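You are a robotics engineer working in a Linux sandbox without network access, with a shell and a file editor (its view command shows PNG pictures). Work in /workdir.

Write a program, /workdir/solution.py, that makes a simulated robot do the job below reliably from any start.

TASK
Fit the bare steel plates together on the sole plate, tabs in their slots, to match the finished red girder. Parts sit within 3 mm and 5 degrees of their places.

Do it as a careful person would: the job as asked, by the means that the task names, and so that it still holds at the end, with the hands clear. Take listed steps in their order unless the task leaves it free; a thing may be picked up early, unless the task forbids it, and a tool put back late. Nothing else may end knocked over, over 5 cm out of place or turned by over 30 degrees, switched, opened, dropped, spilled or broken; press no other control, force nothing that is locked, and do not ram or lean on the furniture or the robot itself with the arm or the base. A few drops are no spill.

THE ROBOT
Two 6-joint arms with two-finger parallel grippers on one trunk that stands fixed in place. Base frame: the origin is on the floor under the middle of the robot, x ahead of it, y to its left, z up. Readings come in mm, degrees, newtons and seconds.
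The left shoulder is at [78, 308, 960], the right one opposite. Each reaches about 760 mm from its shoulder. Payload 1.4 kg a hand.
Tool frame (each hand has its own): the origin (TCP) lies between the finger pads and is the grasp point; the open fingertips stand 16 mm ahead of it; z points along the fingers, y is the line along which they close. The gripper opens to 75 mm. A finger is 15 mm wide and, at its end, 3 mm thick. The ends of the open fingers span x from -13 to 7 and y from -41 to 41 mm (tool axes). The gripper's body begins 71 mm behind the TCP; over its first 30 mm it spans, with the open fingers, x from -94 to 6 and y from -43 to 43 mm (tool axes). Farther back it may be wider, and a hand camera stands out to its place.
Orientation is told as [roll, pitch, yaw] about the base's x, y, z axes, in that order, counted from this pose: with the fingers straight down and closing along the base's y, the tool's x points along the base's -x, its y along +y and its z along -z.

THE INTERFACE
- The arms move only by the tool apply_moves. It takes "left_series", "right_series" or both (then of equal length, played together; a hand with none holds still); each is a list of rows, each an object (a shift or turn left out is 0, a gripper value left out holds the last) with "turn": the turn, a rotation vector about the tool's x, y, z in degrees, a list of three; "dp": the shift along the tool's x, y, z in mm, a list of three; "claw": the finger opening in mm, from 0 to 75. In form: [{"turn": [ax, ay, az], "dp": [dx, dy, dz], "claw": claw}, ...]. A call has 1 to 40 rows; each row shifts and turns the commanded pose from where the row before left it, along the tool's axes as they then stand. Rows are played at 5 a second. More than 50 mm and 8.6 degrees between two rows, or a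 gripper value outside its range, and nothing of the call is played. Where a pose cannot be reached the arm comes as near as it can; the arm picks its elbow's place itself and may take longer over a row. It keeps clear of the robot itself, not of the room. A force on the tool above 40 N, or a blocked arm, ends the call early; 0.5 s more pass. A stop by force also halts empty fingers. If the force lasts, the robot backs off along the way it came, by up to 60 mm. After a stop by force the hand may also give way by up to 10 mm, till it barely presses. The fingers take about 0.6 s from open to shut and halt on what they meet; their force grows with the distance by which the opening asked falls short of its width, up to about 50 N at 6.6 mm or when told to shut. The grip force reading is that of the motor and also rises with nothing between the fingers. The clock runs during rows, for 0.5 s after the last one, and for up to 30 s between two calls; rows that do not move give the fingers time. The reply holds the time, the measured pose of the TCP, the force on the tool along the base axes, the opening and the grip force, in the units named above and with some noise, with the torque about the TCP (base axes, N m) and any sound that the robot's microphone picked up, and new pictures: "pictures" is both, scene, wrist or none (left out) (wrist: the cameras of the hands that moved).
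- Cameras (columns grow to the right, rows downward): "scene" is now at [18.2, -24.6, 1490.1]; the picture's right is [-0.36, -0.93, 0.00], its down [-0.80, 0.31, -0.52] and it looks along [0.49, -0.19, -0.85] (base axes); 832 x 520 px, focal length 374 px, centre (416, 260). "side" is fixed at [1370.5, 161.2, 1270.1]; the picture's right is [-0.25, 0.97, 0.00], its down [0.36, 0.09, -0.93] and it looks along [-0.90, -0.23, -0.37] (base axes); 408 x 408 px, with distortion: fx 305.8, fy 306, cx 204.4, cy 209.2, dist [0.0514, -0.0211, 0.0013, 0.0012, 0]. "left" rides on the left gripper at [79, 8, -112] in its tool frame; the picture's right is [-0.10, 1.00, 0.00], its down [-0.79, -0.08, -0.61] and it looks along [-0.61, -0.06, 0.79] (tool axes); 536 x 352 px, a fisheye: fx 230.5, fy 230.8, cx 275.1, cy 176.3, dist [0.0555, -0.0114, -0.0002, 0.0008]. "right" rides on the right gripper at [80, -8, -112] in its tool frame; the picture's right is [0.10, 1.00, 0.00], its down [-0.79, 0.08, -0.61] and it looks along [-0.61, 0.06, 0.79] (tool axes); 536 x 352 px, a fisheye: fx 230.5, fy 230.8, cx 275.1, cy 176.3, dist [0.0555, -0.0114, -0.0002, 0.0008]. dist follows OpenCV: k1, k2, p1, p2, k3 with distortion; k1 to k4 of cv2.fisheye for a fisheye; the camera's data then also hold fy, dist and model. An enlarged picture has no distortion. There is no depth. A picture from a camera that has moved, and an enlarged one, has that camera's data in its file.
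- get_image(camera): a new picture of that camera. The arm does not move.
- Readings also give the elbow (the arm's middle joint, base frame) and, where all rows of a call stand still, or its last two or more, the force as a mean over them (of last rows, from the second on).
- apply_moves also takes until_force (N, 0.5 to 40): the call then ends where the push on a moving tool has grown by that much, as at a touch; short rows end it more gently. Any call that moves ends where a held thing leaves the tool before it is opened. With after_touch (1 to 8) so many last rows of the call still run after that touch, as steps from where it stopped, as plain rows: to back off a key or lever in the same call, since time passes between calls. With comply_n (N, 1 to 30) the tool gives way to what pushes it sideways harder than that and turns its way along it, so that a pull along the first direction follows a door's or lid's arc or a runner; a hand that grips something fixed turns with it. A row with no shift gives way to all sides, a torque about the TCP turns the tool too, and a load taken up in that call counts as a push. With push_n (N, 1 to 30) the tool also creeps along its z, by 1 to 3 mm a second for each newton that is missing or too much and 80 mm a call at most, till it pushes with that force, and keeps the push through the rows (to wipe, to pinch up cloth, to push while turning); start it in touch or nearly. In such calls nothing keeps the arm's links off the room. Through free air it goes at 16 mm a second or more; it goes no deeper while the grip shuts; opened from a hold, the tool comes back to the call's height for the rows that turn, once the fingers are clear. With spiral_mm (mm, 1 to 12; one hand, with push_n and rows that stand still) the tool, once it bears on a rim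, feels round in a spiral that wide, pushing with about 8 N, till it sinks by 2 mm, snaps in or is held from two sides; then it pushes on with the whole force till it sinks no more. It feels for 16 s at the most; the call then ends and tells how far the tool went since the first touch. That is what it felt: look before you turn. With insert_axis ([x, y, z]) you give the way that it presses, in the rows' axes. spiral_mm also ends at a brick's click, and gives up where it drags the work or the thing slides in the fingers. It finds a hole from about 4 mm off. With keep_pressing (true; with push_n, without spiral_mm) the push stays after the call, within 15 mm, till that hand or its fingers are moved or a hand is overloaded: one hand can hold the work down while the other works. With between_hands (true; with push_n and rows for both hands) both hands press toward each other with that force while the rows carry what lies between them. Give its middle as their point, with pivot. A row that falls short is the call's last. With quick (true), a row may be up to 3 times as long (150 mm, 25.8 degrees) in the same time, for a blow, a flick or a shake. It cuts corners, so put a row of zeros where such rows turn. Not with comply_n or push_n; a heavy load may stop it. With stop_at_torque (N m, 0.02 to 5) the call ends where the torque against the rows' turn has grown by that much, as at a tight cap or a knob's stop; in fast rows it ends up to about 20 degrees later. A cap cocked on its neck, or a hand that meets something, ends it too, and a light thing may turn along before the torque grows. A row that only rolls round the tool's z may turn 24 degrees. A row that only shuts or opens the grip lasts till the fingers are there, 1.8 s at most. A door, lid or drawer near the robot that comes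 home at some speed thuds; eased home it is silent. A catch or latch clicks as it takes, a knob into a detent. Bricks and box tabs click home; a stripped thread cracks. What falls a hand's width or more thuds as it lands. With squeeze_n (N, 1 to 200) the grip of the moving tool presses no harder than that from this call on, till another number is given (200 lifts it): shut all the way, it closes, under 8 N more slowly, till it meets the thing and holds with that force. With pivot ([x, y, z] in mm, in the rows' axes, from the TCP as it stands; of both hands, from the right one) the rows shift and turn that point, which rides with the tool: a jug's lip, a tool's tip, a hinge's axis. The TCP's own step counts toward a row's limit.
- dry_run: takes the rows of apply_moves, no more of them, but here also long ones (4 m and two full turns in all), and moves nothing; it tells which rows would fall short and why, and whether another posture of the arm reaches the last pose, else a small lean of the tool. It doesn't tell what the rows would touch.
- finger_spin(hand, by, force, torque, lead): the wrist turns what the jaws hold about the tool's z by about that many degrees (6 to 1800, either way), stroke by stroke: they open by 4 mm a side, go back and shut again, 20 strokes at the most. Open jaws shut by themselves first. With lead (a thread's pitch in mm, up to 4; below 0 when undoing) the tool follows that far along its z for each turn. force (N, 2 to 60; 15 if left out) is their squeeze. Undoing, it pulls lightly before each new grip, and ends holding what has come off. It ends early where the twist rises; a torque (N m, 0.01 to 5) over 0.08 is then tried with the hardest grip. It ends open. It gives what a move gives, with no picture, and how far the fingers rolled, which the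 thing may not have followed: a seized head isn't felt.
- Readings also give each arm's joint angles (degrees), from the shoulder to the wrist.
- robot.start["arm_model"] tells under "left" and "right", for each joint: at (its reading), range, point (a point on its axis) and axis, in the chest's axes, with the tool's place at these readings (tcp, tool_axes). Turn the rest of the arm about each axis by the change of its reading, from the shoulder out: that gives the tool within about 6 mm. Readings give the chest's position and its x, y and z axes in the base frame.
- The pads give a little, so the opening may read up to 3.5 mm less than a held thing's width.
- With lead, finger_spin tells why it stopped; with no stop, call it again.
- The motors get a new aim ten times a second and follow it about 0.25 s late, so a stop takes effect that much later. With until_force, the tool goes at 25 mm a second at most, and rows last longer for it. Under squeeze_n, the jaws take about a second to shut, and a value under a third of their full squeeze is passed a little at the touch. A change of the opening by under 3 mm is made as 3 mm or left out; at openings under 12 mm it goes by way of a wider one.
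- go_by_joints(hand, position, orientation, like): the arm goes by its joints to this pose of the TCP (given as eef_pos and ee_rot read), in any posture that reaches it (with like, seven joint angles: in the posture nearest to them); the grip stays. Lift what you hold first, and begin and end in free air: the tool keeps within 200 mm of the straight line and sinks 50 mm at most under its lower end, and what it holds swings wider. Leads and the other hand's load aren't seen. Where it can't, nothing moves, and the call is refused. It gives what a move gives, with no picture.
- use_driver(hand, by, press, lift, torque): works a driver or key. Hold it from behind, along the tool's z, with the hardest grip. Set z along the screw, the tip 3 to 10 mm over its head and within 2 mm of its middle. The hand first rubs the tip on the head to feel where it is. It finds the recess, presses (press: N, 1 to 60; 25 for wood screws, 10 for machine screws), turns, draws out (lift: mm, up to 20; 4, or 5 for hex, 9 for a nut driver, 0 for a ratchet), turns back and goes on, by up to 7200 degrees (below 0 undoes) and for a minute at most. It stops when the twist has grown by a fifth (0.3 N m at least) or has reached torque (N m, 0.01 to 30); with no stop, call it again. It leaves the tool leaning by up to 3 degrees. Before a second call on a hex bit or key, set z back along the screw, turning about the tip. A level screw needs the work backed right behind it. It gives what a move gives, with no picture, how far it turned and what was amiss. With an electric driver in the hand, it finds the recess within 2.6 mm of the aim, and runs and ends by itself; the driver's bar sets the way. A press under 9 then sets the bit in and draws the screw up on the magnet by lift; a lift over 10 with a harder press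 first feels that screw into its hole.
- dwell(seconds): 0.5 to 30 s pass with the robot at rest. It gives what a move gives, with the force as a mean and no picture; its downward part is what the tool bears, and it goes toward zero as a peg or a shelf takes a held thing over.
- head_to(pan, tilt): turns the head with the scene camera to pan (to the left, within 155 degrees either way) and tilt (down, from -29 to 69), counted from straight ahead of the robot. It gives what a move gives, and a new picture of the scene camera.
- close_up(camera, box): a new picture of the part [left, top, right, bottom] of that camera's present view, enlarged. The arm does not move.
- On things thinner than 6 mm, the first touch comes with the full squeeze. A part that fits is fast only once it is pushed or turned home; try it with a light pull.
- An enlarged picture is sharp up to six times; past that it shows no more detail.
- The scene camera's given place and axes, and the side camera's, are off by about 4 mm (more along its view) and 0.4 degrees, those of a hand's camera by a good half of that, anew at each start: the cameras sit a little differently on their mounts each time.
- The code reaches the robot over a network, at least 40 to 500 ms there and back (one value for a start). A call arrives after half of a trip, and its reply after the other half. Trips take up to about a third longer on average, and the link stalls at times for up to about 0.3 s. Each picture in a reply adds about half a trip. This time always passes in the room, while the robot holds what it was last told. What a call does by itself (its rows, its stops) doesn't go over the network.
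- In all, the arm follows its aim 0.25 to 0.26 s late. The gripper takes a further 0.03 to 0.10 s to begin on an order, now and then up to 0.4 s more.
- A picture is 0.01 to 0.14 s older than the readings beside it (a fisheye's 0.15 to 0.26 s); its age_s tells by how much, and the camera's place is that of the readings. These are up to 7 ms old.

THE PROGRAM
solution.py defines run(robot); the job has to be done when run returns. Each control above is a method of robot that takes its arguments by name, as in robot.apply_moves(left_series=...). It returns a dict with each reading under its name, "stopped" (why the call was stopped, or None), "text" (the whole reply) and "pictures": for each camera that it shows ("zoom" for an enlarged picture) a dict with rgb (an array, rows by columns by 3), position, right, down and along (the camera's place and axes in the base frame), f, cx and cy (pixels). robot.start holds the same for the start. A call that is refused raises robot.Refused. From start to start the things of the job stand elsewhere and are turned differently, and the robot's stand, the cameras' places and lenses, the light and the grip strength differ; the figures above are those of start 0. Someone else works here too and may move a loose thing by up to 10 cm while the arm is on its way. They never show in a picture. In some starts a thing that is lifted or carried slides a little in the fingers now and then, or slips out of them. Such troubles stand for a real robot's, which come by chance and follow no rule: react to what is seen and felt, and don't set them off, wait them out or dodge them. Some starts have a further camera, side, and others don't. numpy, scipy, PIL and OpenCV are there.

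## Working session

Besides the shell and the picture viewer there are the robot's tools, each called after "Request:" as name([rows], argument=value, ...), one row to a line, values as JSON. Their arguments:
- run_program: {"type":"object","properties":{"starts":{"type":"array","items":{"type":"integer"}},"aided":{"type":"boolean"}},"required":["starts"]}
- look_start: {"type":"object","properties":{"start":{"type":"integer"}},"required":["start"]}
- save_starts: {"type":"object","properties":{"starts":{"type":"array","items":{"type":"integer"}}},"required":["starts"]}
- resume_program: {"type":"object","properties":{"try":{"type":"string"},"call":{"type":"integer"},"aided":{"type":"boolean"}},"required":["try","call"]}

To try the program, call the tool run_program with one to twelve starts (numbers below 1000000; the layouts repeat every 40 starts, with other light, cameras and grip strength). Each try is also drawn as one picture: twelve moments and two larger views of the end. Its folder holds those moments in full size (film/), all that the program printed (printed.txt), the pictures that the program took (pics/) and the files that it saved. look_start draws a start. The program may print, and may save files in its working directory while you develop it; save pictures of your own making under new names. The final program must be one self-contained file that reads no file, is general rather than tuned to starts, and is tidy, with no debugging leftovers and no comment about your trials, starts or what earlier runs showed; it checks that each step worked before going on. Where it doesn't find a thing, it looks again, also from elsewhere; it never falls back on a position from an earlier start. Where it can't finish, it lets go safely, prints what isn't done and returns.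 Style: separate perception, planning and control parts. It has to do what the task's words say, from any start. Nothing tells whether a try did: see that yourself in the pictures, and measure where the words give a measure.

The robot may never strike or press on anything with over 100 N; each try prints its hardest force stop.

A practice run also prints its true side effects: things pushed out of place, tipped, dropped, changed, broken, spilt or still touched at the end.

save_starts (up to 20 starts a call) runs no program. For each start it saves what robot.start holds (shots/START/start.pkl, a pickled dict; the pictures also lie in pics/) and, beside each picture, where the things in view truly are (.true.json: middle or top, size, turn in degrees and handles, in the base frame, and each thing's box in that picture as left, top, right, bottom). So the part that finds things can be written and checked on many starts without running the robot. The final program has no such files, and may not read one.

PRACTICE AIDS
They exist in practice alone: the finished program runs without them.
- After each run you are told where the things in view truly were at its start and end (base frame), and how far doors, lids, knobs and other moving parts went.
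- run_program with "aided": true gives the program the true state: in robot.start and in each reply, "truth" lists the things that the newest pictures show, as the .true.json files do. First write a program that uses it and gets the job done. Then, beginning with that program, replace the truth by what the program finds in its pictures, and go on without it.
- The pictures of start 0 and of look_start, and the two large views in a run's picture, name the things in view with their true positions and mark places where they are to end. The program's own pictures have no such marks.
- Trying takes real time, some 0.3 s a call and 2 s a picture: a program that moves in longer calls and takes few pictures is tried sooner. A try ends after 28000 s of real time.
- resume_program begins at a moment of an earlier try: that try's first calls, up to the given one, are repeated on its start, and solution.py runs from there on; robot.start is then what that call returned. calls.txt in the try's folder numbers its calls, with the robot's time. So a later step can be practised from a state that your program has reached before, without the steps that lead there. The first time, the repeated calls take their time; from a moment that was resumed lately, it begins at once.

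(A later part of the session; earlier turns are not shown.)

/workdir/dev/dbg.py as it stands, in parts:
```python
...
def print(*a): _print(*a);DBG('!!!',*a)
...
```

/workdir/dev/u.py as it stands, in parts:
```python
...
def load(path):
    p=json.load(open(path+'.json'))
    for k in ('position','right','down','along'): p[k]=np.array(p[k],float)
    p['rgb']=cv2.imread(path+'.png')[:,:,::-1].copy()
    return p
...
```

```bash
cd /workdir; cat src/50_plan.py
```

```text
# ---------------------------------------------------------------------------
# Planning: clearance and routes
# ---------------------------------------------------------------------------

FINGER_HEIGHTS = [-71, -52, -44, -28, -10, 0, 16]
FINGER_BACK = [-94, -94, -72, -42, -29, -22, -5]
FINGER_THICKNESS = [25, 25, 25, 15, 7.5, 6, 3]
PAD = np.array([(x, 0, z) for z in range(15, -4, -2) for x in range(5, -14, -2)
                if x >= np.interp(z, FINGER_HEIGHTS, FINGER_BACK)])


def hand_spheres(opening, load=None):
    """Spheres (x, y, z, radius) in the tool frame that outline the fingers, the body, the camera and a load."""
    spheres = []
    for z in (16, 12, 8, 4, 0, -5, -10, -16, -22, -28, -36, -44, -52, -62):
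        back, thickness = np.interp(z, FINGER_HEIGHTS, FINGER_BACK), np.interp(z, FINGER_HEIGHTS, FINGER_THICKNESS)
        spheres += [(x, side * (opening / 2 + depth), z, 0 if z > -30 else 2) for side in (-1, 1)
                    for depth in (0, thickness) for x in np.linspace(back, 6, min(9, int(3 - back / 7)))]
    spheres += [(x, y, -86, 17) for x in np.linspace(-80, -8, 5) for y in np.linspace(-29, 29, 4)]
    spheres += [(-44, 0, z, 40) for z in (-125, -160, -195)]
    spheres += [(x, 0, -115, radius) for x, radius in ((15, 18), (45, 18), (84, 27))]
    if load:
        spheres += [(*point, 0) for point in apply(load.local, load.shape.outline)]
    return np.array(spheres, float)


class HandShape:
    """A hand as an obstacle for the other one."""

    def __init__(self, opening):
        self.spheres = hand_spheres(opening)
        self.tree = cKDTree(self.spheres[:, :3])
        self.low, self.high = self.tree.mins, self.tree.maxes

    def distance(self, points):
        lengths, index = self.tree.query(points, 3)
        return (lengths - self.spheres[index, 3]).min(-1) - 2


@functools.cache
def hand_shape(opening):
    return HandShape(opening)


def gaps(points, bodies, reach=70.0):
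    """Each point's distance from the nearest of the bodies, up to reach."""
    result = np.full(points.shape[:-1], reach)
    for body in bodies:
        local = apply(inverse(body.world), points)
        near = ((local > body.shape.low - reach) & (local < body.shape.high + reach)).all(-1)
        if near.any():
            result[near] = np.minimum(result[near], body.shape.distance(local[near]))
    return result


def clearance(tools, spheres, bodies, floor=-np.inf):
    """For each pose, the smallest gap between the spheres that ride on it and the bodies or the floor."""
    tools = np.asarray(tools)
    centres = spheres[:, :3] @ np.swapaxes(tools[..., :3, :3], -1, -2) + tools[..., None, :3, 3]
    return (np.minimum(gaps(centres, bodies), centres[..., 2] - floor) - spheres[:, 3]).min(-1)


class FloorPlan:
    """How much room each point of the bench has from the bench's edge and from the footprints of some bodies."""

    CORNER = np.array([0, -1000])

    def __init__(self, outline, bodies):
        free = np.zeros((2000, 1300), np.uint8)
        footprints = [level_hull(apply(body.world, body.shape.points)) for body in bodies]
        for polygon in (outline, *footprints):
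            cv2.fillConvexPoly(free, np.round(polygon[:, :2] - self.CORNER).astype(np.int32), int(polygon is outline))
        self.field = cv2.distanceTransform(free, cv2.DIST_L2, 5)

    def room(self, places, points):
        """For each pose, the least room that any of the points riding on it has."""
        flat = points @ np.swapaxes(places[..., :2, :3], -1, -2) + (places[..., None, :2, 3] - self.CORNER + 0.5)
        cells = np.clip(flat, 0, np.array(self.field.shape[::-1]) - 1).astype(int)
        return self.field[cells[..., 1], cells[..., 0]].min(-1)


def travel(start, end):
    """The length of a move, with a degree counted as four millimetres."""
    return float(np.linalg.norm(offset(start, end) * (1, 1, 1, 4, 4, 4)))


def drawn_back(calibration, tool, height, distance):
    """The pose that is so much higher than the tool and so much nearer to the arm's base."""
    return pose(UP * height + distance * unit((calibration.kinematics.base - tool[:3, 3]) * (1, 1, 0))) @ tool


def above(calibration, tool, height, slack=8):
    """A pose at this height over the tool, as nearly plumb as the arm's reach allows with so much slack."""
    distances = np.arange(0, 90, 3)
    slacks = calibration.slack(np.array([drawn_back(calibration, tool, height, distance) for distance in distances]))
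    merits = np.minimum(slacks, slack) + 5 * np.minimum(slacks, 0) - 0.15 * distances
    return drawn_back(calibration, tool, height, distances[merits.argmax()])


def plan_route(calibration, start, goal, spheres, bodies, floor):
    """Joint readings whose straight connections lead from start to goal with the most room."""
    def stations(tool):
        backs = [drawn_back(calibration, tool, height, distance) for height, distance
                 in ((0, 0), (30, 0), (70, 10), (25, 50), (60, 60), (110, 60), (110, 130), (160, 150))]
        return [calibration.joints(back) for back in backs if back is backs[0] or calibration.slack(back) > 5]

    def cost(first, second):
        length = travel(calibration.tool(first), calibration.tool(second))
        tools = [calibration.tool(joints) for joints in np.linspace(first, second, int(length / 18) + 3)[1:-1]]
        room = clearance(tools, spheres, bodies, floor)
        return length * np.mean(1 + (np.maximum(30 - room, 0) / 8) ** 3 + 500 * (room < 2))

    exits, entries = stations(start), stations(goal)
    exits = [(cost(exits[0], joints), joints) for joints in exits]
    entries = [(cost(joints, entries[0]), joints) for joints in entries]
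    best_cost, best = np.inf, None
    for (leaving, first), (arriving, second) in itertools.product(exits[::-1], entries[::-1]):
        if leaving + arriving + travel(calibration.tool(first), calibration.tool(second)) < best_cost:
            total = leaving + arriving + cost(first, second)
            if total < best_cost:
                best_cost, best = total, [first, second, entries[0][1]]
    return best


# ---------------------------------------------------------------------------
# Planning: grasps, and which arm carries which plate
# ---------------------------------------------------------------------------

HALF_TURN = level_pose(0, 0, 0, 180)
IMPOSSIBLE = 1000.0
REGRASP_COST = 10.0
HAND_OVER_COST = 25.0
RACK_LIFT = 28.0
PLUMB_LIFT = {WEB: 18, STIFFENER: 70, FLANGE: 15, END_PLATE: 40, CLEAT: 15, GUSSET: 24}
FLAT_PINCHES = {  # the middle (x, z), the angle of the closing line from z, the width and the opening
    WEB: [(x, 41, 0, 64, 75) for x in (-9, 9)],
    STIFFENER: [(x, 31.7, 0, 63.4, 75) for x in (-20, -14, 14, 20)],
    END_PLATE: [(x, 5, 90, 20, 34) for x in (-28, 28)],
    CLEAT: [(0, z, 90, 56, 75) for z in (18, 30)] + [(x, 28.7, 0, 57.4, 75) for x in (-16, 16)],
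    GUSSET: [(x, 23, 0, 46, 64) for x in (11, 29)],
    FLANGE: []}


class Grasp:
    """A pose of the tool in a plate's frame, with the width that it grips and how far it opens for that.

    The hand leaves the plate along way, and its fingers are clear of it after depth.
    """

    def __init__(self, tool, width, opening, depth, cost=0.0, way=UP):
        self.tool, self.width, self.opening, self.depth, self.cost, self.way = tool, width, opening, depth, cost, way

    def hover(self, gap):
        return pose(self.way * (self.depth + gap)) @ self.tool


def fingertips_at(point, yaw, tilt):
    """The tool pose with the fingertips at the point, the camera facing yaw and the fingers tilted that way."""
    return level_pose(*point, yaw) @ pose(turn=(0, -tilt, 0)) @ FINGERS_DOWN @ pose((0, 0, -16))


def pinch_cost(shape, tool, levers=(1, 1, 1)):
    """A cost for how little of the pads lies on a plate's faces, and how far from its middle along these axes."""
    touch, plate = apply(tool, PAD), shape.prisms[0]
    touch = touch[plate.outline_distance(apply(inverse(plate.frame), touch)) < 0]
    cover = len(touch) / len(PAD)
    if cover <= 0.35:
        return IMPOSSIBLE
    return 8 * (1 - cover) ** 2 + NEWTONS[shape] * np.linalg.norm((touch.mean(0) - shape.middle) * levers) / 100


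def face_grasps(shape):
    """Pinches of an upright plate by its faces."""
    top, opening = shape.high[2], 18 if shape is GUSSET else 28
    for yaw, tilt, x in itertools.product((0, 180), range(0, 61, 10), range(-41, 42, 2)):
        for depth in {min(reach, top - RAIL_HEIGHT - 1 - tilt / 10) for reach in (24, 40)}:
            tool = fingertips_at((x, 0, top - depth), yaw, tilt)
            cost = pinch_cost(shape, tool, (1, 0, 0)) + ((tilt - 20) / 25) ** 2 + (40 - depth) / 16
            if cost < IMPOSSIBLE:
                yield Grasp(tool, GAUGE, opening, depth, cost)


def notch_grasps():
    """Pinches of the web by a tooth, with the fingers in two of its notches."""
    for x, side, tilt in itertools.product((-30, 30), (-1, 1), (20, 30, 40)):
        yield Grasp(fingertips_at((x, 2 * side, 60), 90 * side, tilt), 53, 56, 18, 3 + ((tilt - 25) / 25) ** 2)


def edge_grasps():
    """Pinches of the flange across its width."""
    for x, yaw, tilt in itertools.product(range(-44, 45, 4), (0, 180), range(0, 51, 10)):
        yield Grasp(fingertips_at((x, 0, -6), yaw, tilt), 58, 75, 12, abs(x) / 20 + ((tilt - 10) / 25) ** 2)
    for yaw, tilt in itertools.product((0, 180), (0, 20, 38)):
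        yield Grasp(fingertips_at((0, 0, tilt / 9), yaw, tilt), 58, 75, 6, 6)


def rim_grasps(shape):
    """Pinches of a plate by its faces, from all around its outline."""
    middle = pose(shape.middle, twist(shape.frames[0])[3:]) @ inverse(UPRIGHT)
    for angle, yaw, x in itertools.product(range(0, 360, 20), (0, 180), range(-36, 37, 8)):
        frame = middle @ pose(turn=(0, angle, 0))
        outline = apply(inverse(frame), shape.outline)
        tool = frame @ fingertips_at((x, 0, outline[np.abs(outline[:, 0] - x) < 28, 2].max() - 26), yaw, 25)
        if (cost := pinch_cost(shape, tool)) < IMPOSSIBLE:
            yield Grasp(tool, GAUGE, 22, 26, cost, frame[:3, 2])


def flat_grasps(shape):
    """Pinches of a lying plate by two of its edges, or by those of a tab if it is too wide for that."""
    for pinch, face, yaw, tilt in itertools.product(FLAT_PINCHES[shape], (90, -90), (0, 180), (0, 15, 30, 45)):
        x, z, angle, width, opening = pinch
        frame = pose((x, 0, z), (0, angle, 0)) @ pose(turn=(face, 0, 0)) @ level_pose(0, 0, -GAUGE / 2, yaw)
        tools = [frame @ fingertips_at((tilt / 8 - 1.5 + shift, 0, tilt / 10), 0, tilt)
                 for shift in sorted(range(-8, 9), key=abs)]
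        clear = clearance(tools, hand_spheres(opening), [Node(shape)]) > 0.5
        if clear.any():
            yield Grasp(tools[clear.argmax()], width, opening, GAUGE, 2 + abs(x) / 20 + (tilt / 30) ** 2, frame[:3, 2])


@functools.cache
def rescue_grasps(shape):
    """The grasps that pick up a fallen plate, but do not serve to fit it."""
    return [*rim_grasps(shape), *flat_grasps(shape)]


@functools.cache
def grasps_of(shape):
    if shape is FLANGE:
        return list(edge_grasps())
    return list(face_grasps(shape)) + (list(notch_grasps()) if shape is WEB else [])


def equivalents(shape, place):
    """The poses in which a plate of this shape fills the place."""
    return [place] if shape is GUSSET else [place, place @ HALF_TURN]


def nearest_equivalent(plate, place):
    return min(equivalents(plate.shape, place), key=lambda variant: travel(variant, plate.local))


def is_seated(plate, place):
    """Whether a plate's foot is down in the slots of a place, however it leans."""
    miss = np.abs(offset(nearest_equivalent(plate, place), plate.local))
    return max(miss[:2]) < 4 and miss[2] < 2.5 and max(miss[3:]) < 12


def is_true(plate, place):
    """Whether a plate's middle and turn are well within the tolerance of a place."""
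    error = inverse(nearest_equivalent(plate, place)) @ plate.local
    shift = apply(error, plate.shape.middle) - plate.shape.middle
    return np.linalg.norm(shift) < 2.2 and np.linalg.norm(twist(error)[3:]) < 3.2


def reach_costs(calibration, tools, lift):
    slack = np.minimum(calibration.slack(tools), calibration.slack(raised(tools, lift)))
    return np.where(slack < 2, IMPOSSIBLE - 10 * slack, (np.maximum(24 - slack, 0) / 9) ** 2 + 2 * np.maximum(7 - slack, 0))


def crowding_costs(grasps, place, bodies, floor):
    """For each grasp of a plate at this place, a cost for how near the open hand comes to other things."""
    room = np.zeros(len(grasps))
    for width, opening in {(grasp.width, grasp.opening) for grasp in grasps}:
        index = [i for i, grasp in enumerate(grasps) if (grasp.width, grasp.opening) == (width, opening)]
        shut = hand_spheres(width)
        spheres = np.vstack([hand_spheres(opening), shut[shut[:, 2] > 5]])
        room[index] = clearance([place @ grasps[i].tool for i in index], spheres, bodies, floor)
    return np.where(room < 2.4, IMPOSSIBLE, (np.maximum(8 - room, 0) / 3.5) ** 2)


def go_together(grasp, regrasp):
    """Whether a hand can come to a regrasp while the other one holds the plate by a grasp."""
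    tools = [regrasp.tool, regrasp.hover(-regrasp.depth / 2), regrasp.hover(0)]
    hands = [Node(hand_shape(opening), grasp.tool) for opening in (grasp.width, grasp.opening)]
    return all(clearance(tool, hand_shape(regrasp.opening).spheres, hands) > 6 for tool in tools)


class Transfer:
    """One carry: an arm takes a plate by a grasp to a target.

    That is a frame on a support or on the bench, or in the air if the other hand takes over by a regrasp.
    """

    def __init__(self, plate, side, grasp, target, regrasp=None):
        self.plate, self.side, self.grasp, self.target, self.regrasp = plate, side, grasp, target, regrasp


class TransferPlanner:
    """Chooses plates, arms and grasps that work both where a plate is and where it has to go."""

    def __init__(self, scene, calibrations):
        self.scene, self.calibrations = scene, calibrations

    def costs(self, plate, grasps, place, lift):
        """For each arm, the cost of each grasp of the plate when it stands at this world pose."""
        tools = place @ np.array([grasp.tool for grasp in grasps])
        crowding = crowding_costs(grasps, place, self.scene.bodies(plate), self.scene.bench_height)
        lifts = [max(lift, grasp.depth - 4) for grasp in grasps]
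        return np.array([reach_costs(calibration, tools, lifts) + crowding for calibration in self.calibrations.values()])

    def pick_costs(self, plate, grasps):
        return self.costs(plate, grasps, raised(plate.world, 4), RACK_LIFT - 4) + [grasp.cost for grasp in grasps]

    def place_costs(self, plate, grasps, place):
        return np.array([self.costs(plate, grasps, self.scene.sole.world @ variant, PLUMB_LIFT[plate.shape])
                         for variant in equivalents(plate.shape, place)])

    def cheapest(self, plate, grasps, costs, support, places):
        """The carry for the least of the costs, which are indexed by place, arm and grasp."""
        place, arm, grasp = np.unravel_index(costs.argmin(), costs.shape)
        return Transfer(plate, list(self.calibrations)[arm], grasps[grasp], Node(None, places[place], support))

    def next_transfer(self, plates, places):
        """The carry that best serves the first of the places, when these like plates have to fill them all."""
        plates = [plate for plate in plates if plate.parent is None] or plates
        grasps = grasps_of(plates[0].shape)
        picks = [self.pick_costs(plate, grasps) for plate in plates]
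        drops = [self.place_costs(plates[0], grasps, place) for place in places[:len(plates)]]
        table = [[min((pick + drop).min(), pick.min() + drop.min() + REGRASP_COST) for pick in picks] for drop in drops]
        table[0] = np.multiply(table[0], 1.05)
        chosen = linear_sum_assignment(table)[1][0]
        plate, rescue = plates[chosen], None
        if picks[chosen].min() > HAND_OVER_COST and plate.parent is None:
            others = rescue_grasps(plate.shape)
            rescue = self.hand_over(plate, others, self.pick_costs(plate, others), places[0])
        return rescue or self.carry(plate, grasps, picks[chosen], drops[0], places[0])

    def onward_transfer(self, plate, side, grasp, place):
        """The best carry for a plate that is in the hand already."""
        grasps = [Grasp(inverse(plate.local), grasp.width, grasp.opening, grasp.depth)]
        pick = np.array([[0 if arm == side else IMPOSSIBLE] for arm in self.calibrations])
        rescue = self.hand_over(plate, grasps, pick, place) if grasp in rescue_grasps(plate.shape) else None
        return rescue or self.carry(plate, grasps, pick, self.place_costs(plate, grasps, place), place)

    def adjustment(self, plate, place):
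        """The best way to straighten a plate in its place, or None if no hand gets at it."""
        grasps = grasps_of(plate.shape)
        costs = self.costs(plate, grasps, raised(plate.world, 2), 10) + [grasp.cost for grasp in grasps]
        if costs.min() >= IMPOSSIBLE:
            return None
        return self.cheapest(plate, grasps, costs[None], self.scene.sole, [nearest_equivalent(plate, place)])

    def parking_spot(self, plate, side, grasp):
        """A pose on the bench where the hand that holds a plate can leave it."""
        spots = self.free_spots(plate)
        tools = spots @ inverse(plate.local)
        costs = reach_costs(self.calibrations[side], tools, RACK_LIFT)
        best = np.argsort(costs + np.linalg.norm(spots[:, :3, 3] - plate.world[:3, 3], axis=1) / 100)[:100]
        return spots[best[clearance(tools[best], hand_spheres(grasp.opening), self.scene.bodies(plate)).argmax()]]

    def carry(self, plate, grasps, pick, drop, place):
        """The carry to the place, or to the bench if another grasp serves the place much better."""
        direct = (pick + drop).min()
        if direct > pick.min() + REGRASP_COST:
            stopover = self.stopover(plate, grasps, pick, place, min(direct, IMPOSSIBLE))
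            if stopover:
                return stopover
        if direct < IMPOSSIBLE:
            return self.cheapest(plate, grasps, pick + drop, self.scene.sole, equivalents(plate.shape, place))
        rescue = self.hand_over(plate, grasps, pick, place)
        if rescue is None:
            raise Trouble(f"no hand can bring the {plate.shape.name} to its place")
        return rescue

    def free_spots(self, plate):
        """Poses on the bench where the plate can stand on its edge with room around it."""
        twists = lattice((300, 600, 0, 0, 0, 180), (30, 30, 1, 1, 1, 30)) + (450, 0, self.scene.bench_height, 0, 0, 0)
        spots = poses(twists[twists[:, 5] < 180])
        foot = np.linspace(plate.shape.low, plate.shape.high, 5) * (1, 0, 0)
        return spots[FloorPlan(self.scene.outline, self.scene.bodies(plate)).room(spots, foot) > 21 + plate.shape.high[1]]

    def stopover(self, plate, grasps, pick, place, to_beat):
        """A carry to a spot on the bench where the plate can be taken by a grasp that suits its place."""
        regrasps = grasps_of(plate.shape)
        drop = self.place_costs(plate, regrasps, place).min(0) + [grasp.cost for grasp in regrasps]
        if pick.min() + drop.min() + REGRASP_COST >= to_beat:
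            return None
        spots = self.free_spots(plate)
        estimate = np.linalg.norm(spots[:, :3, 3] - self.scene.sole.world[:3, 3], axis=1) / 300
        for choice, costs in ((grasps, pick), (regrasps, drop)):
            by_arm = []
            for row, calibration in zip(costs, self.calibrations.values()):
                by_arm += [row[i] + reach_costs(calibration, spots @ choice[i].tool, RACK_LIFT) for i in np.argsort(row)[:60:2]]
            estimate += np.min(by_arm, axis=0)
        best = None
        for rank, spot in enumerate(spots[np.argsort(estimate)[:150:3]]):
            if best and rank > 8:
                break
            leaving = pick + self.costs(plate, grasps, spot, RACK_LIFT)
            total = leaving.min() + (drop + self.costs(plate, regrasps, spot, RACK_LIFT)).min() + REGRASP_COST
            if total < to_beat:
                to_beat, best = total, self.cheapest(plate, grasps, leaving[None], None, [spot])
        return best

    def meeting_costs(self, side, tools):
        """Costs for poses in which a hand meets the other one: it has to come from above and from its own side."""
        calibration = self.calibrations[side]
        inward = -tools[:, 1, 2] * np.sign(calibration.kinematics.base[1])
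        return (2 * reach_costs(calibration, tools, 30) + 4 * (1 + tools[:, 2, 2]) ** 2
                + 30 * np.maximum(0.35 - inward, 0) ** 2)

    def hand_over(self, plate, grasps, pick, place):
        """A carry to where the other hand can take the plate by a grasp that suits its place, or None."""
        scene, regrasps = self.scene, grasps_of(plate.shape)
        drop = self.place_costs(plate, regrasps, place).min(0)
        onward = np.minimum(drop, drop.min() + REGRASP_COST) + [grasp.cost for grasp in regrasps]
        turns = Rotation.from_euler("zxy", lattice((180, 75, 45), (20, 15, 15)) - (0, 0, 30), True).as_rotvec(True)
        spots = lattice((70, 90, 40), (70, 90, 40)) + (400, 0, scene.bench_height + 160)
        meetings = poses(np.array([np.r_[spot, turn] for spot in spots for turn in turns])) @ FINGERS_DOWN
        best, best_cost = None, IMPOSSIBLE
        for (giver, taker), picks, onwards in zip(itertools.permutations(self.calibrations), pick, onward[::-1]):
            giving = self.meeting_costs(giver, meetings) + (meetings[:, 2, 3] - scene.bench_height) / 100
            tools, giving = meetings[giving < giving.min() + 5], giving[giving < giving.min() + 5]
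            for rank, i in enumerate(np.argsort(picks)[:30]):
                if picks[i] + onwards.min() + giving.min() >= best_cost or (best and rank > 7):
                    break
                for j in itertools.islice((j for j in np.argsort(onwards) if go_together(grasps[i], regrasps[j])), 0, 36, 3):
                    places = tools @ inverse(grasps[i].tool)
                    costs = picks[i] + onwards[j] + giving + self.meeting_costs(taker, places @ regrasps[j].tool)
                    index = np.argsort(costs)[:40]
                    for grasp in (grasps[i], regrasps[j]):
                        spheres = hand_spheres(grasp.opening, Node(plate.shape, inverse(grasp.tool)))[::-2]
                        index = index[costs[index] < best_cost]
                        index = index[clearance(places[index] @ grasp.tool, spheres, scene.bodies(plate), scene.bench_height) > 27]
                    if len(index):
                        best_cost = costs[index[0]]
                        best = Transfer(plate, giver, grasps[i], Node(local=places[index[0]]), regrasps[j])
        DBG('   hand-over cost',best_cost,pick.min(1))
        return best
```

```bash
cd /workdir; cat dev/h3.py; cat dev/lg.sh; for s in runs/024_start*; do echo $s; grep -v '^ *[0-9]* *\(hand\|locate\)' $s/out.txt | tail -25 | cut -c1-170; done
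```

```text
# practice harness: lays an end plate flat and compares pinches
def variants(x,z,angle,width,opening,tilts):
    out=[]
    for face,yaw,tilt in itertools.product((90,-90),(0,180),tilts):
        frame = pose((x, 0, z), (0, angle, 0)) @ pose(turn=(face, 0, 0)) @ level_pose(0, 0, -GAUGE / 2, yaw)
        tools=[frame @ fingertips_at((tilt / 8 - 1.5+sh, 0, tilt / 10), 0, tilt) for sh in sorted(range(-8,9),key=abs)]
        ok=clearance(tools,hand_spheres(opening),[Node(END_PLATE)])>0.5
        if width!=20: ok[:]=True
        if ok.any(): out.append(Grasp(tools[ok.argmax()],width,opening,GAUGE,0,frame[:3,2]))
    return out
KINDS=[('diag%d'%t,[g for a in(-57.4,57.4) for g in variants(0,49.85,a,59.5,67.5,(t,))]) for t in (45,32,20,8)]
_grip=Arm.grip
def grip(a,o):
    if o==0 and a.opening>60:
        a.accept_position();a.move(a.hand.local,force=-4*UP,point=FINGERTIP);_grip(a,o);DBG('PINCH',a.opening)
    else: _grip(a,o)
Arm.grip=grip
Worker.fits=lambda s,g: abs(s.arm.opening-g.width)<(3 if g.width<50 else 6)
def build(s):
    s.prepare();sc=s.scene;P=s.planner
    G=grasps_of(END_PLATE)
    p=min([p for p in sc.plates if p.shape is END_PLATE],key=lambda p:P.pick_costs(p,G).min())
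    t=P.cheapest(p,G,P.pick_costs(p,G)[None],None,[np.eye(4)]);w=s.employ(t.side);a=w.arm
    w.grab(p,t.grasp);Insertion(w,w.source).take_out()
    spots=P.free_spots(p);room=FloorPlan(sc.outline,sc.bodies(p)).room(spots,np.array([[0,-45,0.]]))
    c=reach_costs(a.calibration,spots@pose(turn=(22,0,0))@inverse(p.local),30)-np.minimum(room,110)/5+np.linalg.norm(spots[:,:2,3]-(380,200),axis=1)/25
    T=raised(spots[c.argmin()],3)@pose(turn=(22,0,0))@inverse(p.local)
    w.go(raised(T,25));a.move(T);a.grip(75);a.load=None;w.grasp=None;p.hang_on(None);w.rise(60);w.go_home()
    for name,G in KINDS:
        try:
            s.take_stock()
            c=P.pick_costs(p,G);DBG('=====',name,c.min(),twist(p.world))
            if c.min()>500: continue
            t=P.cheapest(p,G,c[None],None,[np.eye(4)]);w=s.employ(t.side);a=w.arm
            w.grab(p,t.grasp);T=a.hand.local;L=p.local;w0=a.opening
            a.move(T,raised(T,45),speed=25);a.move(raised(T,65),raised(T,45),speed=60)
            w.measure_load([w.look(None),*w.mate.watch(p.corners(30))])
            print(name,'width',w0,a.opening,'slid',offset(np.eye(4),p.local@inverse(L)))
            a.move(T,speed=25);p.parent,p.local=None,w.source.local;w.let_go()
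        except Trouble as e:
            print(name,'Trouble',e)
            if a.load: a.move(T,speed=25);p.parent,p.local=None,w.source.local;w.let_go()
Job.build=build
#!/bin/bash
# lg.sh run start from to [regex]
awk -v a=$3 -v b=$4 '$1 ~ /^[0-9]+$/ {c=$1} c>=a && c<=b' /workdir/runs/$(printf %03d $1)_start$2/out.txt | grep -E "${5:-.}" | sed -E 's/ +/ /g; s/\[ /[/g; s/ \]/]/g; s/\. / /g; s/\.\]/]/g' | cut -c1-${W:-130}
runs/024_start121
241 l [505.9 228.7 758.9  -1.   -5.2 -32.2] err [-29.    5.5 -10.7  -1.    2.8  -0.1] F [-1.6, -1.0, 9.0] w 67.0 
242   look [-0.3 -0.5 -0.   0.1  0.1 -0. ]  0.65 0.65 660 660
243 l [505.5 228.1 757.   -0.2  -5.  -32.1] err [-29.4   4.6   1.4  -0.2   3.    0. ] F [-3.7, -1.7, 13.8] w 67.0 
244   look [ 0.1  0.   1.5 -0.  -0.  -0. ]  0.66 0.66 655 655
245 l [506.5 227.9 758.4  -1.   -2.9 -31.9] err [-28.3   4.5   3.1  -0.8   2.1   0.2] F [-4.8, -0.3, 13.8] w 67.0 
246 l [507.2 227.8 759.2  -1.6  -0.9 -31.9] err [-27.6   4.4   3.9  -0.6   2.   -0. ] F [-3.7, -1.5, 13.2] w 67.0 
247 l [506.  227.1 760.8  -1.5  -5.3 -31.9] err [-28.6   5.4  -8.9  -1.5   2.7   0.4] F [-0.7, -1.4, 8.4] w 67.0 
248   look [-0.1  1.1 -1.4 -0.   0.   0.2]  0.64 0.64 657 657
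249 l [505.4 229.9 758.7  -0.8  -5.2 -32.1] err [-29.4   6.7 -10.9  -0.9   2.7   0.1] F [-4.0, -0.5, 8.8] w 67.0 
250   look [ 0.1 -1.4  0.2 -0.1 -0.  -0.3]  0.65 0.65 666 666
251 l [505.7 228.4 759.2  -0.9  -5.4 -32.1] err [-29.2   5.1 -10.4  -1.    2.6   0. ] F [-2.1, -1.5, 8.7] w 67.0 
252   look [-0.1  0.  -0.2  0.1 -0.  -0. ]  0.66 0.66 660 660
253 l [505.2 228.4 758.4  -0.6  -5.9 -32.1] err [-29.6   5.1 -10.9  -0.6   2.    0. ] F [-3.7, 0.1, 8.9] w 67.0 
254   look [ 0.2 -0.1  0.3  0.  -0.   0. ]  0.64 0.64 662 662
255 l [505.8 228.1 757.   -0.4  -5.4 -31.8] err [-29.1   4.7   1.5  -0.5   2.6   0.4] F [-5.7, -0.7, 14.2] w 67.0 
256   look [-0.1 -0.   1.6 -0.  -0.  -0.1]  0.65 0.65 655 655
257 l [506.7 228.  758.8  -1.   -3.3 -31.9] err [-28.2   4.7   3.5  -0.6   2.1  -0.1] F [-4.0, 0.1, 13.9] w 67.0 
258 l [507.4 227.9 759.3  -1.8  -1.2 -32.1] err [-27.5   4.6   4.   -0.7   2.1  -0.2] F [-4.8, -1.2, 13.4] w 67.0 
!!! diag8 Trouble the fingers do not get around the end plate
ck 258 leave
259 l [504.8 227.8 758.7   0.7  -5.  -32.5] err [-2.3 -0.4  1.3  2.4 -3.9 -0.5] F [2.1, -2.5, 10.0] w 67.0 
260 l [481.3 233.3 768.    0.9  -4.  -32.6] err [-23.5   4.5 -26.    0.2   1.   -0.2] F [0.3, 0.3, 0.1] w 67.3 
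261 l [216.  444.9 955.1  -5.1 -28.5 -10.5] err [-22.1   4.9 -20.9  -0.    0.6   0.2] F [0.7, 1.0, 0.4] w 67.3 
!!! Not properly fitted: web, stiffener, stiffener, stiffener, flange plate, end plate, end plate, cleat, gusset, cleat, gusset.
END real 702 cpu 140 MB 346
runs/024_start48
247 l [472.  144.6 775.7   0.1  -8.1  51.2] err [-1.5 -1.1  0.9  0.  -0.1 -0.1] F [0.3, 0.4, 1.3] w 67.8 
248   look [ 0.1 -0.  -0.3  0.1 -0.   0. ]  0.69 0.69 1180 1180
249 l [474.  145.7 761.   -0.   -8.3  51.3] err [ 1.   1.2  0.1 -0.1 -0.3  0.3] F [-0.7, 0.0, 0.1] w 67.8 
250   look [-0.4 -0.4  0.4 -0.1  0.  -0.1]  0.68 0.68 1159 1159
251 l [473.2 146.2 760.3   0.   -8.2  51.2] err [-0.2  1.3 -0.9  0.1  0.1  0.1] F [-0.5, 0.2, 4.4] w 67.8 
252 l [472.6 145.2 760.8   0.1  -8.3  51.1] err [-0.8  0.3 -0.5  0.2  0.  -0. ] F [5.0, -2.4, 3.5] w 63.9 
PINCH 63.9
253   look [ 0.4  0.6 -0.2  0.1  0.1  0. ]  0.66 0.66 1159 1159
   grasp dev [-0.3  0.2  0.7 -0.2 -0.1  0.3]
254 l [473.1 145.3 804.1   0.1  -7.9  51.1] err [ 0.2  0.1 -1.4 -0.1  0.3 -0. ] F [-0.2, 0.1, -4.0] w 63.9 
255 l [473.5 145.7 804.6   0.3  -7.9  51.1] err [ 0.6  0.4 -0.9  0.1  0.3 -0. ] F [1.7, -0.4, -3.6] w 63.9 
256   look [-0.   0.3 -0.7  0.1 -0.1  0. ]  0.72 0.72 951 951
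257   watch [404, 141, 471, 186] [-0.   2.3  0.8  0.1 -0.1 -0. ] 0.72 1023
   inhand [-0.6 -0.2 -0.4 -0.1  0.7 -0.4] [[0.62, 0.68, 0.67]]
!!! diag8 width 63.9 63.9 slid [-0.4  0.1  0.1 -0.3  0.3 -0.7]
259 l [474.6 146.3 761.1  -0.   -8.1  51.2] err [ 1.8  1.3  0.6 -0.2  0.   0.1] F [1.8, -1.3, -2.3] w 63.9 
260 l [473.1 148.1 760.    0.6  -8.   51.6] err [-1.4  1.7 -1.   0.7  0.2  0.4] F [-2.0, 1.3, 1.4] w 63.9 
261 l [474.3 147.6 760.2   0.3  -7.9  51.6] err [-0.2  1.2 -0.9  0.4  0.2  0.4] F [0.8, -1.0, 0.5] w 68.0 
262 l [470.4 150.1 792.4   1.8  -7.5  52. ] err [-3.7  3.2 -5.6  1.4  0.5  0.6] F [-0.6, 0.0, -0.1] w 67.8 
ck 262 leave
263 l [468.1 153.2 789.4   3.1  -7.7  52.3] err [-2.2  3.  -2.9  1.4 -0.1  0.3] F [-1.7, 1.2, -1.2] w 67.8 
264 l [466.1 156.2 820.6   4.6  -7.8  52.8] err [-1.9  3.4 -3.7  1.5 -0.1  0.6] F [0.1, -0.5, 0.1] w 67.8 
265 l [214.6 467.  994.6   2.2 -26.9  -9.8] err [-2.  -1.7  8.   1.3  1.6  0.3] F [-0.4, -0.3, 0.6] w 67.8 
!!! Not properly fitted: web, stiffener, stiffener, stiffener, flange plate, end plate, end plate, cleat, gusset, cleat, gusset.
END real 717 cpu 182 MB 351
```

```bash
cd /workdir; bash dev/mk.sh; grep -nE '!!!|=====|STOP|short|blocked' runs/024_start121/out.txt | cut -c1-200 | head -20; cat src/60_arm.py
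```

```text
2670 solution.py
92:===== diag45 1.2317717195188564 [ 522.8  266.4  741.2  -28.2  111.4 -111.4]
142:!!! diag45 Trouble the fingers do not get around the end plate
168:===== diag32 1.4501462981411448 [ 519.5  266.8  741.1  -21.6  115.8 -115.7]
193:126 l [537.5 222.2 760.9   0.3 -33.2 -36.6] err [ 4.8 -2.7  5.2  0.1 -1.3 -0.4] F [0.5, 0.1, 0.0] w 67.3  !!! row 1 (row 1: the arm can't take that pose from this posture; short by 0.0 mm and 5.0 
194:!!! diag32 Trouble the left arm fell short of a pose
220:===== diag20 1.545117685068082 [ 514.3  266.9  741.   -25.5  113.3 -113.2]
308:!!! diag20 Trouble the fingers do not get around the end plate
334:===== diag8 1.6002399352103098 [516.2 265.9 740.9  88.4  19.8  19.8]
394:!!! diag8 Trouble the fingers do not get around the end plate
399:!!! Not properly fitted: web, stiffener, stiffener, stiffener, flange plate, end plate, end plate, cleat, gusset, cleat, gusset.
# ---------------------------------------------------------------------------
# Control: one soft arm
# ---------------------------------------------------------------------------

JOINT_STIFFNESS = 1000 * np.radians([80, 80, 80, 10, 10, 10])  # N mm for a degree
JOINT_PLAY = np.array([0.23, 0.3, 0.1, 0.12, 0.13, 0.11])  # degrees that a joint trails its command
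BACKLASH = np.array([0.1, 0.0, 0.0, 0.0, 0.0, 0.0])  # degrees of that which its reading does not show
ROW_SECONDS = 0.2
ROWS_PER_CALL = 40
ZERO = np.zeros(3)


def rest(count):
    return [{"dp": [0.0, 0.0, 0.0]}] * count


class Arm:
    """Drives the tool to true poses, allowing for the joints' give, friction and offsets."""

    def __init__(self, robot, side):
        self.robot, self.side, self.reply = robot, side, robot.start
        self.kinematics = Kinematics(robot.start, side)
        self.calibration = Calibration(self.kinematics)
        self.hand = Node(local=self.read())
        self.camera = Node(local=inverse(self.read()) @ camera_pose(robot.start["pictures"][side]), parent=self.hand)
        self.lens = self.camera.local[:3, 3]
        outward = np.sign(self.kinematics.base[1])
        self.home = fingertips_at(self.kinematics.base + (175, 165 * outward, 10), -12 * outward, 30)
        self.load, self.is_shut = None, False
        self.restart_from(self.read())

    def restart_from(self, command):
        self.command, self.aim = command, self.kinematics.joints(command)
        self.heading, self.trim, self.give = np.zeros((3, 6))

    def read(self):
        turn = Rotation.from_euler("xyz", self.reply[self.side + "_ee_rot"], degrees=True)
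        return pose(self.reply[self.side + "_eef_pos"], turn.as_rotvec(degrees=True)) @ FINGERS_DOWN

    @property
    def joints(self):
        return self.kinematics.joints(self.read()) - BACKLASH * self.heading

    @property
    def opening(self):
        return self.reply[self.side + "_width"]

    def take_reply(self, reply):
        self.reply = reply
        self.hand.local = self.calibration.tool(self.joints)

    def play(self, rows):
        for first in range(0, len(rows), ROWS_PER_CALL):
            self.take_reply(self.robot.apply_moves(**{self.side + "_series": rows[first:first + ROWS_PER_CALL]}))
            if self.reply["stopped"] or any("out of reach" in key for key in self.reply):
                self.restart_from(self.read())
                raise Trouble(self.reply["stopped"] or f"the {self.side} arm fell short of a pose")

    def deflection(self, joints, force, point):
        """How far the joints give when they bear the load and exert a force at a point of the tool frame."""
        tool, jacobian = self.kinematics.forward(joints + self.calibration.offsets)
        efforts = [(force, point)]
        if self.load:
            efforts.append((UP * NEWTONS[self.load.shape], apply(self.load.local, self.load.shape.middle)))
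        torque = np.zeros(6)
        for effort, place in efforts:
            effort = effort @ tool[:3, :3]
            torque += np.degrees(effort @ jacobian[:3]) + np.cross(place, effort) @ jacobian[3:]
        return torque / JOINT_STIFFNESS

    def row_to(self, aim, give, effort=0.0):
        """The row that takes the joints to aim while they give by so much, effort of which is for a force."""
        self.heading = np.clip(self.heading + (aim + give - self.aim - self.give + effort / 2) / 0.1, -1, 1)
        self.aim, self.give = aim, give
        joints = np.clip(aim + give + self.trim + JOINT_PLAY * self.heading, *self.kinematics.limits.T)
        command = self.kinematics.forward(joints)[0]
        step, self.command = offset(self.command, command), command
        return {"dp": step[:3].tolist(), "turn": step[3:].tolist()}

    def rows_along(self, aims, force=ZERO, point=ZERO):
        """Rows through these joint readings, over the first few of which the force builds up."""
        before = self.give - self.deflection(self.aim, force, point)
        effort = self.deflection(self.aim, force, point) - self.deflection(self.aim, ZERO, ZERO)
        ramp = int(np.abs(before / (1, 1, 1, 2, 2, 2)).max() / 0.5) + 1
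        aims = list(aims) + [aims[-1]] * (ramp - len(aims))
        return [self.row_to(aim, self.deflection(aim, force, point) + before * max(0, 1 - (i + 1) / ramp), effort)
                for i, aim in enumerate(aims)]

    def rows_toward(self, goal, speed, force=ZERO, point=ZERO):
        """Rows along the straight line to a true pose, at speed in millimetres a second."""
        start = self.calibration.tool(self.aim)
        shares = np.linspace(0, 1, int(travel(start, goal) / (speed * ROW_SECONDS)) + 2)[1:]
        return self.rows_along([self.calibration.joints(between(start, goal, share)) for share in shares], force, point)

    def move(self, *goals, speed=50, force=ZERO, point=ZERO):
        self.play([row for goal in goals for row in self.rows_toward(goal, speed, force, point)] + rest(2))

    def follow(self, route):
        """Goes through the joint readings of a route, with a gentle start and stop."""
        corners = [self.aim, *route]
        path = np.vstack([np.linspace(first, second, 9) for first, second in zip(corners, corners[1:])])
        tools = [self.kinematics.forward(joints)[0] for joints in path]
        lengths = np.cumsum([0] + [travel(first, second) + 1e-6 for first, second in zip(tools, tools[1:])])
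        phase = np.linspace(0, 1, int(lengths[-1] / 20) + 3)[1:]
        stops = lengths[-1] * (phase - (0.55 * np.sin(2 * np.pi * phase) + 0.15 * np.sin(4 * np.pi * phase)) / (2 * np.pi))
        self.give, self.trim = self.give + self.trim, np.zeros(6)
        self.play(self.rows_along(np.array([np.interp(stops, lengths, column) for column in path.T]).T) + rest(3))

    def accept_position(self):
        """Takes the joints' readings as the aim that the present command achieves."""
        self.trim = np.clip(self.trim + self.aim - self.joints, -1.5, 1.5)
        self.aim = self.joints

    def relax(self):
        """Stops pushing and bearing, so that the hand stays put when the fingers open."""
        self.load = None
        self.aim, self.give, self.trim = self.joints, self.aim + self.give + self.trim - self.joints, np.zeros(6)
        rows = self.rows_along([self.aim])
        self.heading = np.zeros(6)
        self.play(rows + [self.row_to(self.aim, self.give)])

    def grip(self, opening):
        self.is_shut = opening == 0
        self.play([{"claw": float(opening)}] + rest(1))

    def go_home_by_joints(self):
        """Goes from free air to the home pose, before anything is known of the bench."""
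        self.restart_from(self.home)
        orientation = Rotation.from_matrix((self.home @ FINGERS_DOWN)[:3, :3]).as_euler("xyz", degrees=True)
        try:
            self.take_reply(self.robot.go_by_joints(hand=self.side, position=self.home[:3, 3].tolist(),
                                                    orientation=orientation.tolist(), like=np.insert(self.aim, 2, 0).tolist()))
        except self.robot.Refused:
            self.restart_from(self.read())
            self.follow([self.kinematics.joints(self.home)])

    def view(self, box=None):
        """A new picture of the hand's camera, or of the part of it in the box, once the arm has stopped swaying."""
        for _ in range(3):
            reply = self.robot.close_up(camera=self.side, box=box) if box else self.robot.get_image(camera=self.side)
            picture = reply["pictures"]["zoom" if box else self.side]
            if np.linalg.norm(apply(self.read(), self.lens) - picture["position"]) < 2:
                break
            self.play(rest(5))
        return View(picture, self.camera)
```

```bash
cd /workdir; sed -n 185,222p runs/024_start121/out.txt | cut -c1-420 | sed -E 's/ +/ /g'; grep -n '^ *12[5-8] ' runs/024_start121/calls.txt | cut -c1-600
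```

```text
119 look [-0.1 0.6 -0.3 0.1 0. 0.1] 0.68 0.68 764 764
120 l [532.6 223.7 769.2 -0.1 -32. -36.2] err [ 0. -0.1 0.3 -0.2 -0.1 0.1] F [-0.8, -0.5, 0.4] w 67.7 
121 look [-0. -0.2 0.5 -0.1 -0. -0.1] 0.68 0.68 771 771
122 l [532.4 224.5 755.7 0.3 -31.9 -36.4] err [-0.2 0.4 0.8 0.2 0.1 -0.2] F [-1.0, 1.1, 0.6] w 67.7 
123 look [ 0. 0.2 0.4 -0.1 -0. 0.1] 0.66 0.66 721 721
124 l [531.6 224.8 753.6 0.1 -31.6 -36.3] err [-0.8 -0.2 -2.5 -0.1 0.3 0.1] F [-0.3, -1.2, 5.4] w 67.7 
125 l [536.4 223. 759.1 0.1 -32.7 -36.5] err [ 3.8 -1.9 3.3 -0.1 -0.8 -0.2] F [0.2, 0.3, 5.8] w 0.0 
PINCH 0.0
126 l [537.5 222.2 760.9 0.3 -33.2 -36.6] err [ 4.8 -2.7 5.2 0.1 -1.3 -0.4] F [0.5, 0.1, 0.0] w 67.3 !!! row 1 (row 1: the arm can't take that pose from this posture; short by 0.0 mm and 5.0 degrees)
!!! diag32 Trouble the left arm fell short of a pose
ck 126 take_stock
127 l [537.5 222.1 760.8 0.3 -33.2 -36.7] err [ 0. 0.1 -0.1 0. 0. 0. ] F [-0.2, 0.5, 0.2] w 67.3 
128 l [513.5 226.9 769. -0.3 -32.6 -36.2] err [-23.9 5. -27. -0.6 0.6 0.5] F [0.3, -0.7, -1.0] w 67.3 
129 l [211.7 446. 953.3 -5.1 -28.1 -10. ] err [-22.8 4.6 -22.5 0.3 0.5 0.2] F [0.8, 1.8, -0.5] w 67.3 
 confirm sole [-0. -0. 0. 0. -0. -0.] 0.85
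 confirm stiffener [ 0.1 0.1 -0.1 0. 0. -0. ] 0.80
 confirm end plate [ 3.1 2.4 -1.3 1.5 -3.2 0.1] 0.65
 confirm stiffener [ 0.1 0.1 -0.1 0. -0. 0. ] 0.78
 confirm stiffener [ 0.1 0.1 -0.1 0. 0. 0. ] 0.81
 confirm end plate [ 0.3 0.2 -0.3 -0. -0. -0. ] 0.75
 confirm gusset [ 0. -0.1 -0.1 0. 0.1 -0. ] 0.79
 confirm cleat [ 0. -0. -0.1 0. 0.1 -0. ] 0.65
 confirm cleat [ 0.1 -0. -0.1 0. -0. -0. ] 0.67
 confirm gusset [-0.2 0. -0.1 0.1 0.4 -0. ] 0.74
 confirm web [ 0. 0.1 0.1 0. -0. 0. ] 0.73
 confirm flange plate [-0. 0. 0.1 0. -0. -0. ] 0.89
138 look [-2.1 1.6 -0.9 -0.9 -0.6 0.5] 0.76 0.76 926 926
138 look [-2.1 1.6 -0.9 -0.9 -0.6 0.5] 0.76 0.76 926 926
138 look [-2.1 1.7 -0.8 -0.9 -0.6 0.5] 0.75 0.75 926 926
138 look [-2.1 1.6 -0.9 -0.9 -0.6 0.5] 0.75 0.75 926 926
138 look [-2.2 1.7 -0.8 -0.9 -0.6 0.5] 0.76 0.76 926 926
138 look [-2.1 1.7 -0.9 -0.9 -0.6 0.5] 0.76 0.76 926 926
139 watch [143, 93, 317, 207] [-0.6 0.1 1.3 0.2 0.1 0. ] 0.66 1924
140 watch [392, 145, 504, 211] [-0. -0.4 -0.7 0. 0. -0. ] 0.68 2206
 hunt end plate 3 166 0.86 [534. 226. 741. 90.] 166 0.86 [534. 226. 741. 90.] 166 0.86 [534. 226. 741. 90.]
===== diag20 1.545117685068082 [ 514.3 266.9 741. -25.5 113.3 -113.2]
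141 l [211.5 445.7 953.1 -5.2 -28.1 -10. ] err [-23. 4.3 -22.7 0.2 0.5 0.2] F [0.9, 0.1, 0.2] w 67.3 
142 l [513. 231.6 783.8 -0.4 -19.7 -96.9] err [-23.4 4.6 -26.3 -0.4 0.2 0.3] F [0.6, -0.3, 0.2] w 67.3 
125:125 251.9 s apply_moves
126:126 253.7 s apply_moves
127:127 254.8 s apply_moves
128:128 257.4 s apply_moves
```

```bash
cd /workdir; cat dev/dbg.py; python3 - <<'E'
import pickle
L=pickle.load(open('/workdir/runs/024_start121/log.pkl','rb'))
print(type(L),len(L))
k=list(L)[:3] if isinstance(L,dict) else L[:1]
print(str(k)[:600])
E
```

```text
import pickle,time,traceback,resource,warnings
warnings.filterwarnings('ignore','Gimbal')
np.set_printoptions(precision=1,suppress=True,linewidth=200)
def desc(T): return np.r_[T[:3,3],Rotation.from_matrix((T@FINGERS_DOWN)[:3,:3]).as_euler('xyz',degrees=True)]
LOG={};OUT=open('out.txt','w');CALL=[0]
_print=print
def DBG(*a): _print(*a,file=OUT,flush=True)
def print(*a): _print(*a);DBG('!!!',*a)
_take=Arm.take_reply
def take(s,reply):
    _take(s,reply);h=s.side
    LOG[CALL[0]]=dict(tag='move',hand=h,cmd=s.command.copy(),aim=s.aim.copy(),give=s.give.copy(),trim=s.trim.copy(),heading=s.heading.copy(),state=s.calibration.state.copy(),reply={k:v for k,v in reply.items() if k not in('pictures','text')})
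    A=s.kinematics.forward(s.aim)[0]
    DBG(CALL[0],h[0],desc(s.hand.local),'err',wrapped(desc(s.read())-desc(A)),'F',reply[h+'_contact_force'],'w',s.opening,reply['stopped'] or '',*['!!! %s'%reply[k] for k in reply if 'reach' in k or 'sound' in k or 'heard' in k])
Arm.take_reply=take
_vi=View.__init__
def vi(s,p,c):
    _vi(s,p,c);s.n=CALL[0];LOG[s.n]=dict(tag='pic',cam=c.local.copy(),hand=c.parent.local.copy())
View.__init__=vi
_fi=Fit.__init__
def fi(s,views,bodies,blockers,*a,**k):
    _fi(s,views,bodies,blockers,*a,**k)
    for v in views: LOG[v.n].update(world=v.camera.world.copy(),bodies=[(b.shape.name,b.world.copy()) for b in blockers])
Fit.__init__=fi
SHAPES={s.name:s for s in (SOLE,FLANGE,WEB,STIFFENER,END_PLATE,CLEAT,GUSSET,PLATE_RACK,CLEAT_RACK,WEB_RACK,BEARER,SAMPLE)}
class Pk(pickle.Pickler):
    def persistent_id(s,o):
        if isinstance(o,Shape): return o.name
        if isinstance(o,Counted): return 'robot'
        if isinstance(o,(View,SitePlanner)): return 'none'
        if isinstance(o,type) and globals().get(o.__name__) is o: return 'class '+o.__name__
def restore_job(robot,path):
    class U(pickle.Unpickler):
        def persistent_load(s,i): return robot if i=='robot' else None if i=='none' else globals()[i[6:]] if i.startswith('class ') else SHAPES[i]
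    return U(open(path,'rb')).load()
def checkpointed(f):
    def g(s,*a):
        Pk(open('ck_%d.pkl'%CALL[0],'wb')).dump(s);DBG('ck',CALL[0],f.__name__,*a);return f(s,*a)
    return g
Job.complete=checkpointed(Job.complete);Job.take_stock=checkpointed(Job.take_stock);Job.leave=checkpointed(Job.leave)
class Counted:
    def __init__(s,r): s.r=r;s.start=r.start;s.Refused=r.Refused
    def __getattr__(s,n):
        def f(**k):
            CALL[0]+=1;return getattr(s.r,n)(**k)
        return f
_run=run
def run(robot):
    t=time.time()
    try: _run(Counted(robot))
    except Exception: DBG('!!!',traceback.format_exc());raise
    finally:
        DBG('END real %.0f cpu %.0f MB %d'%(time.time()-t,time.process_time(),resource.getrusage(0).ru_maxrss//1024));pickle.dump(LOG,open('log.pkl','wb'))
<class 'dict'> 260
[1, 2, 3]
```

```bash
cd /workdir; grep -hE '^[0-9]+ [lr] .*!!!' runs/0{13,16,17,18,19,20,21,22,23,24}_start*/out.txt | sed -E 's/.*!!!//' | sed -E 's/[0-9.]+/N/g' | cut -c1-150 | sort | uniq -c | sort -rn | head -20
```

```text
      4  thud
      3  row N (row N: the arm would meet the robot's body; short by N mm and N degrees)
      1  row N (row N: the arm can't take that pose from this posture; short by N mm and N degrees)
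      1  row N (row N: joint N at its end (N is at the shoulder); short by N mm and N degrees)
```

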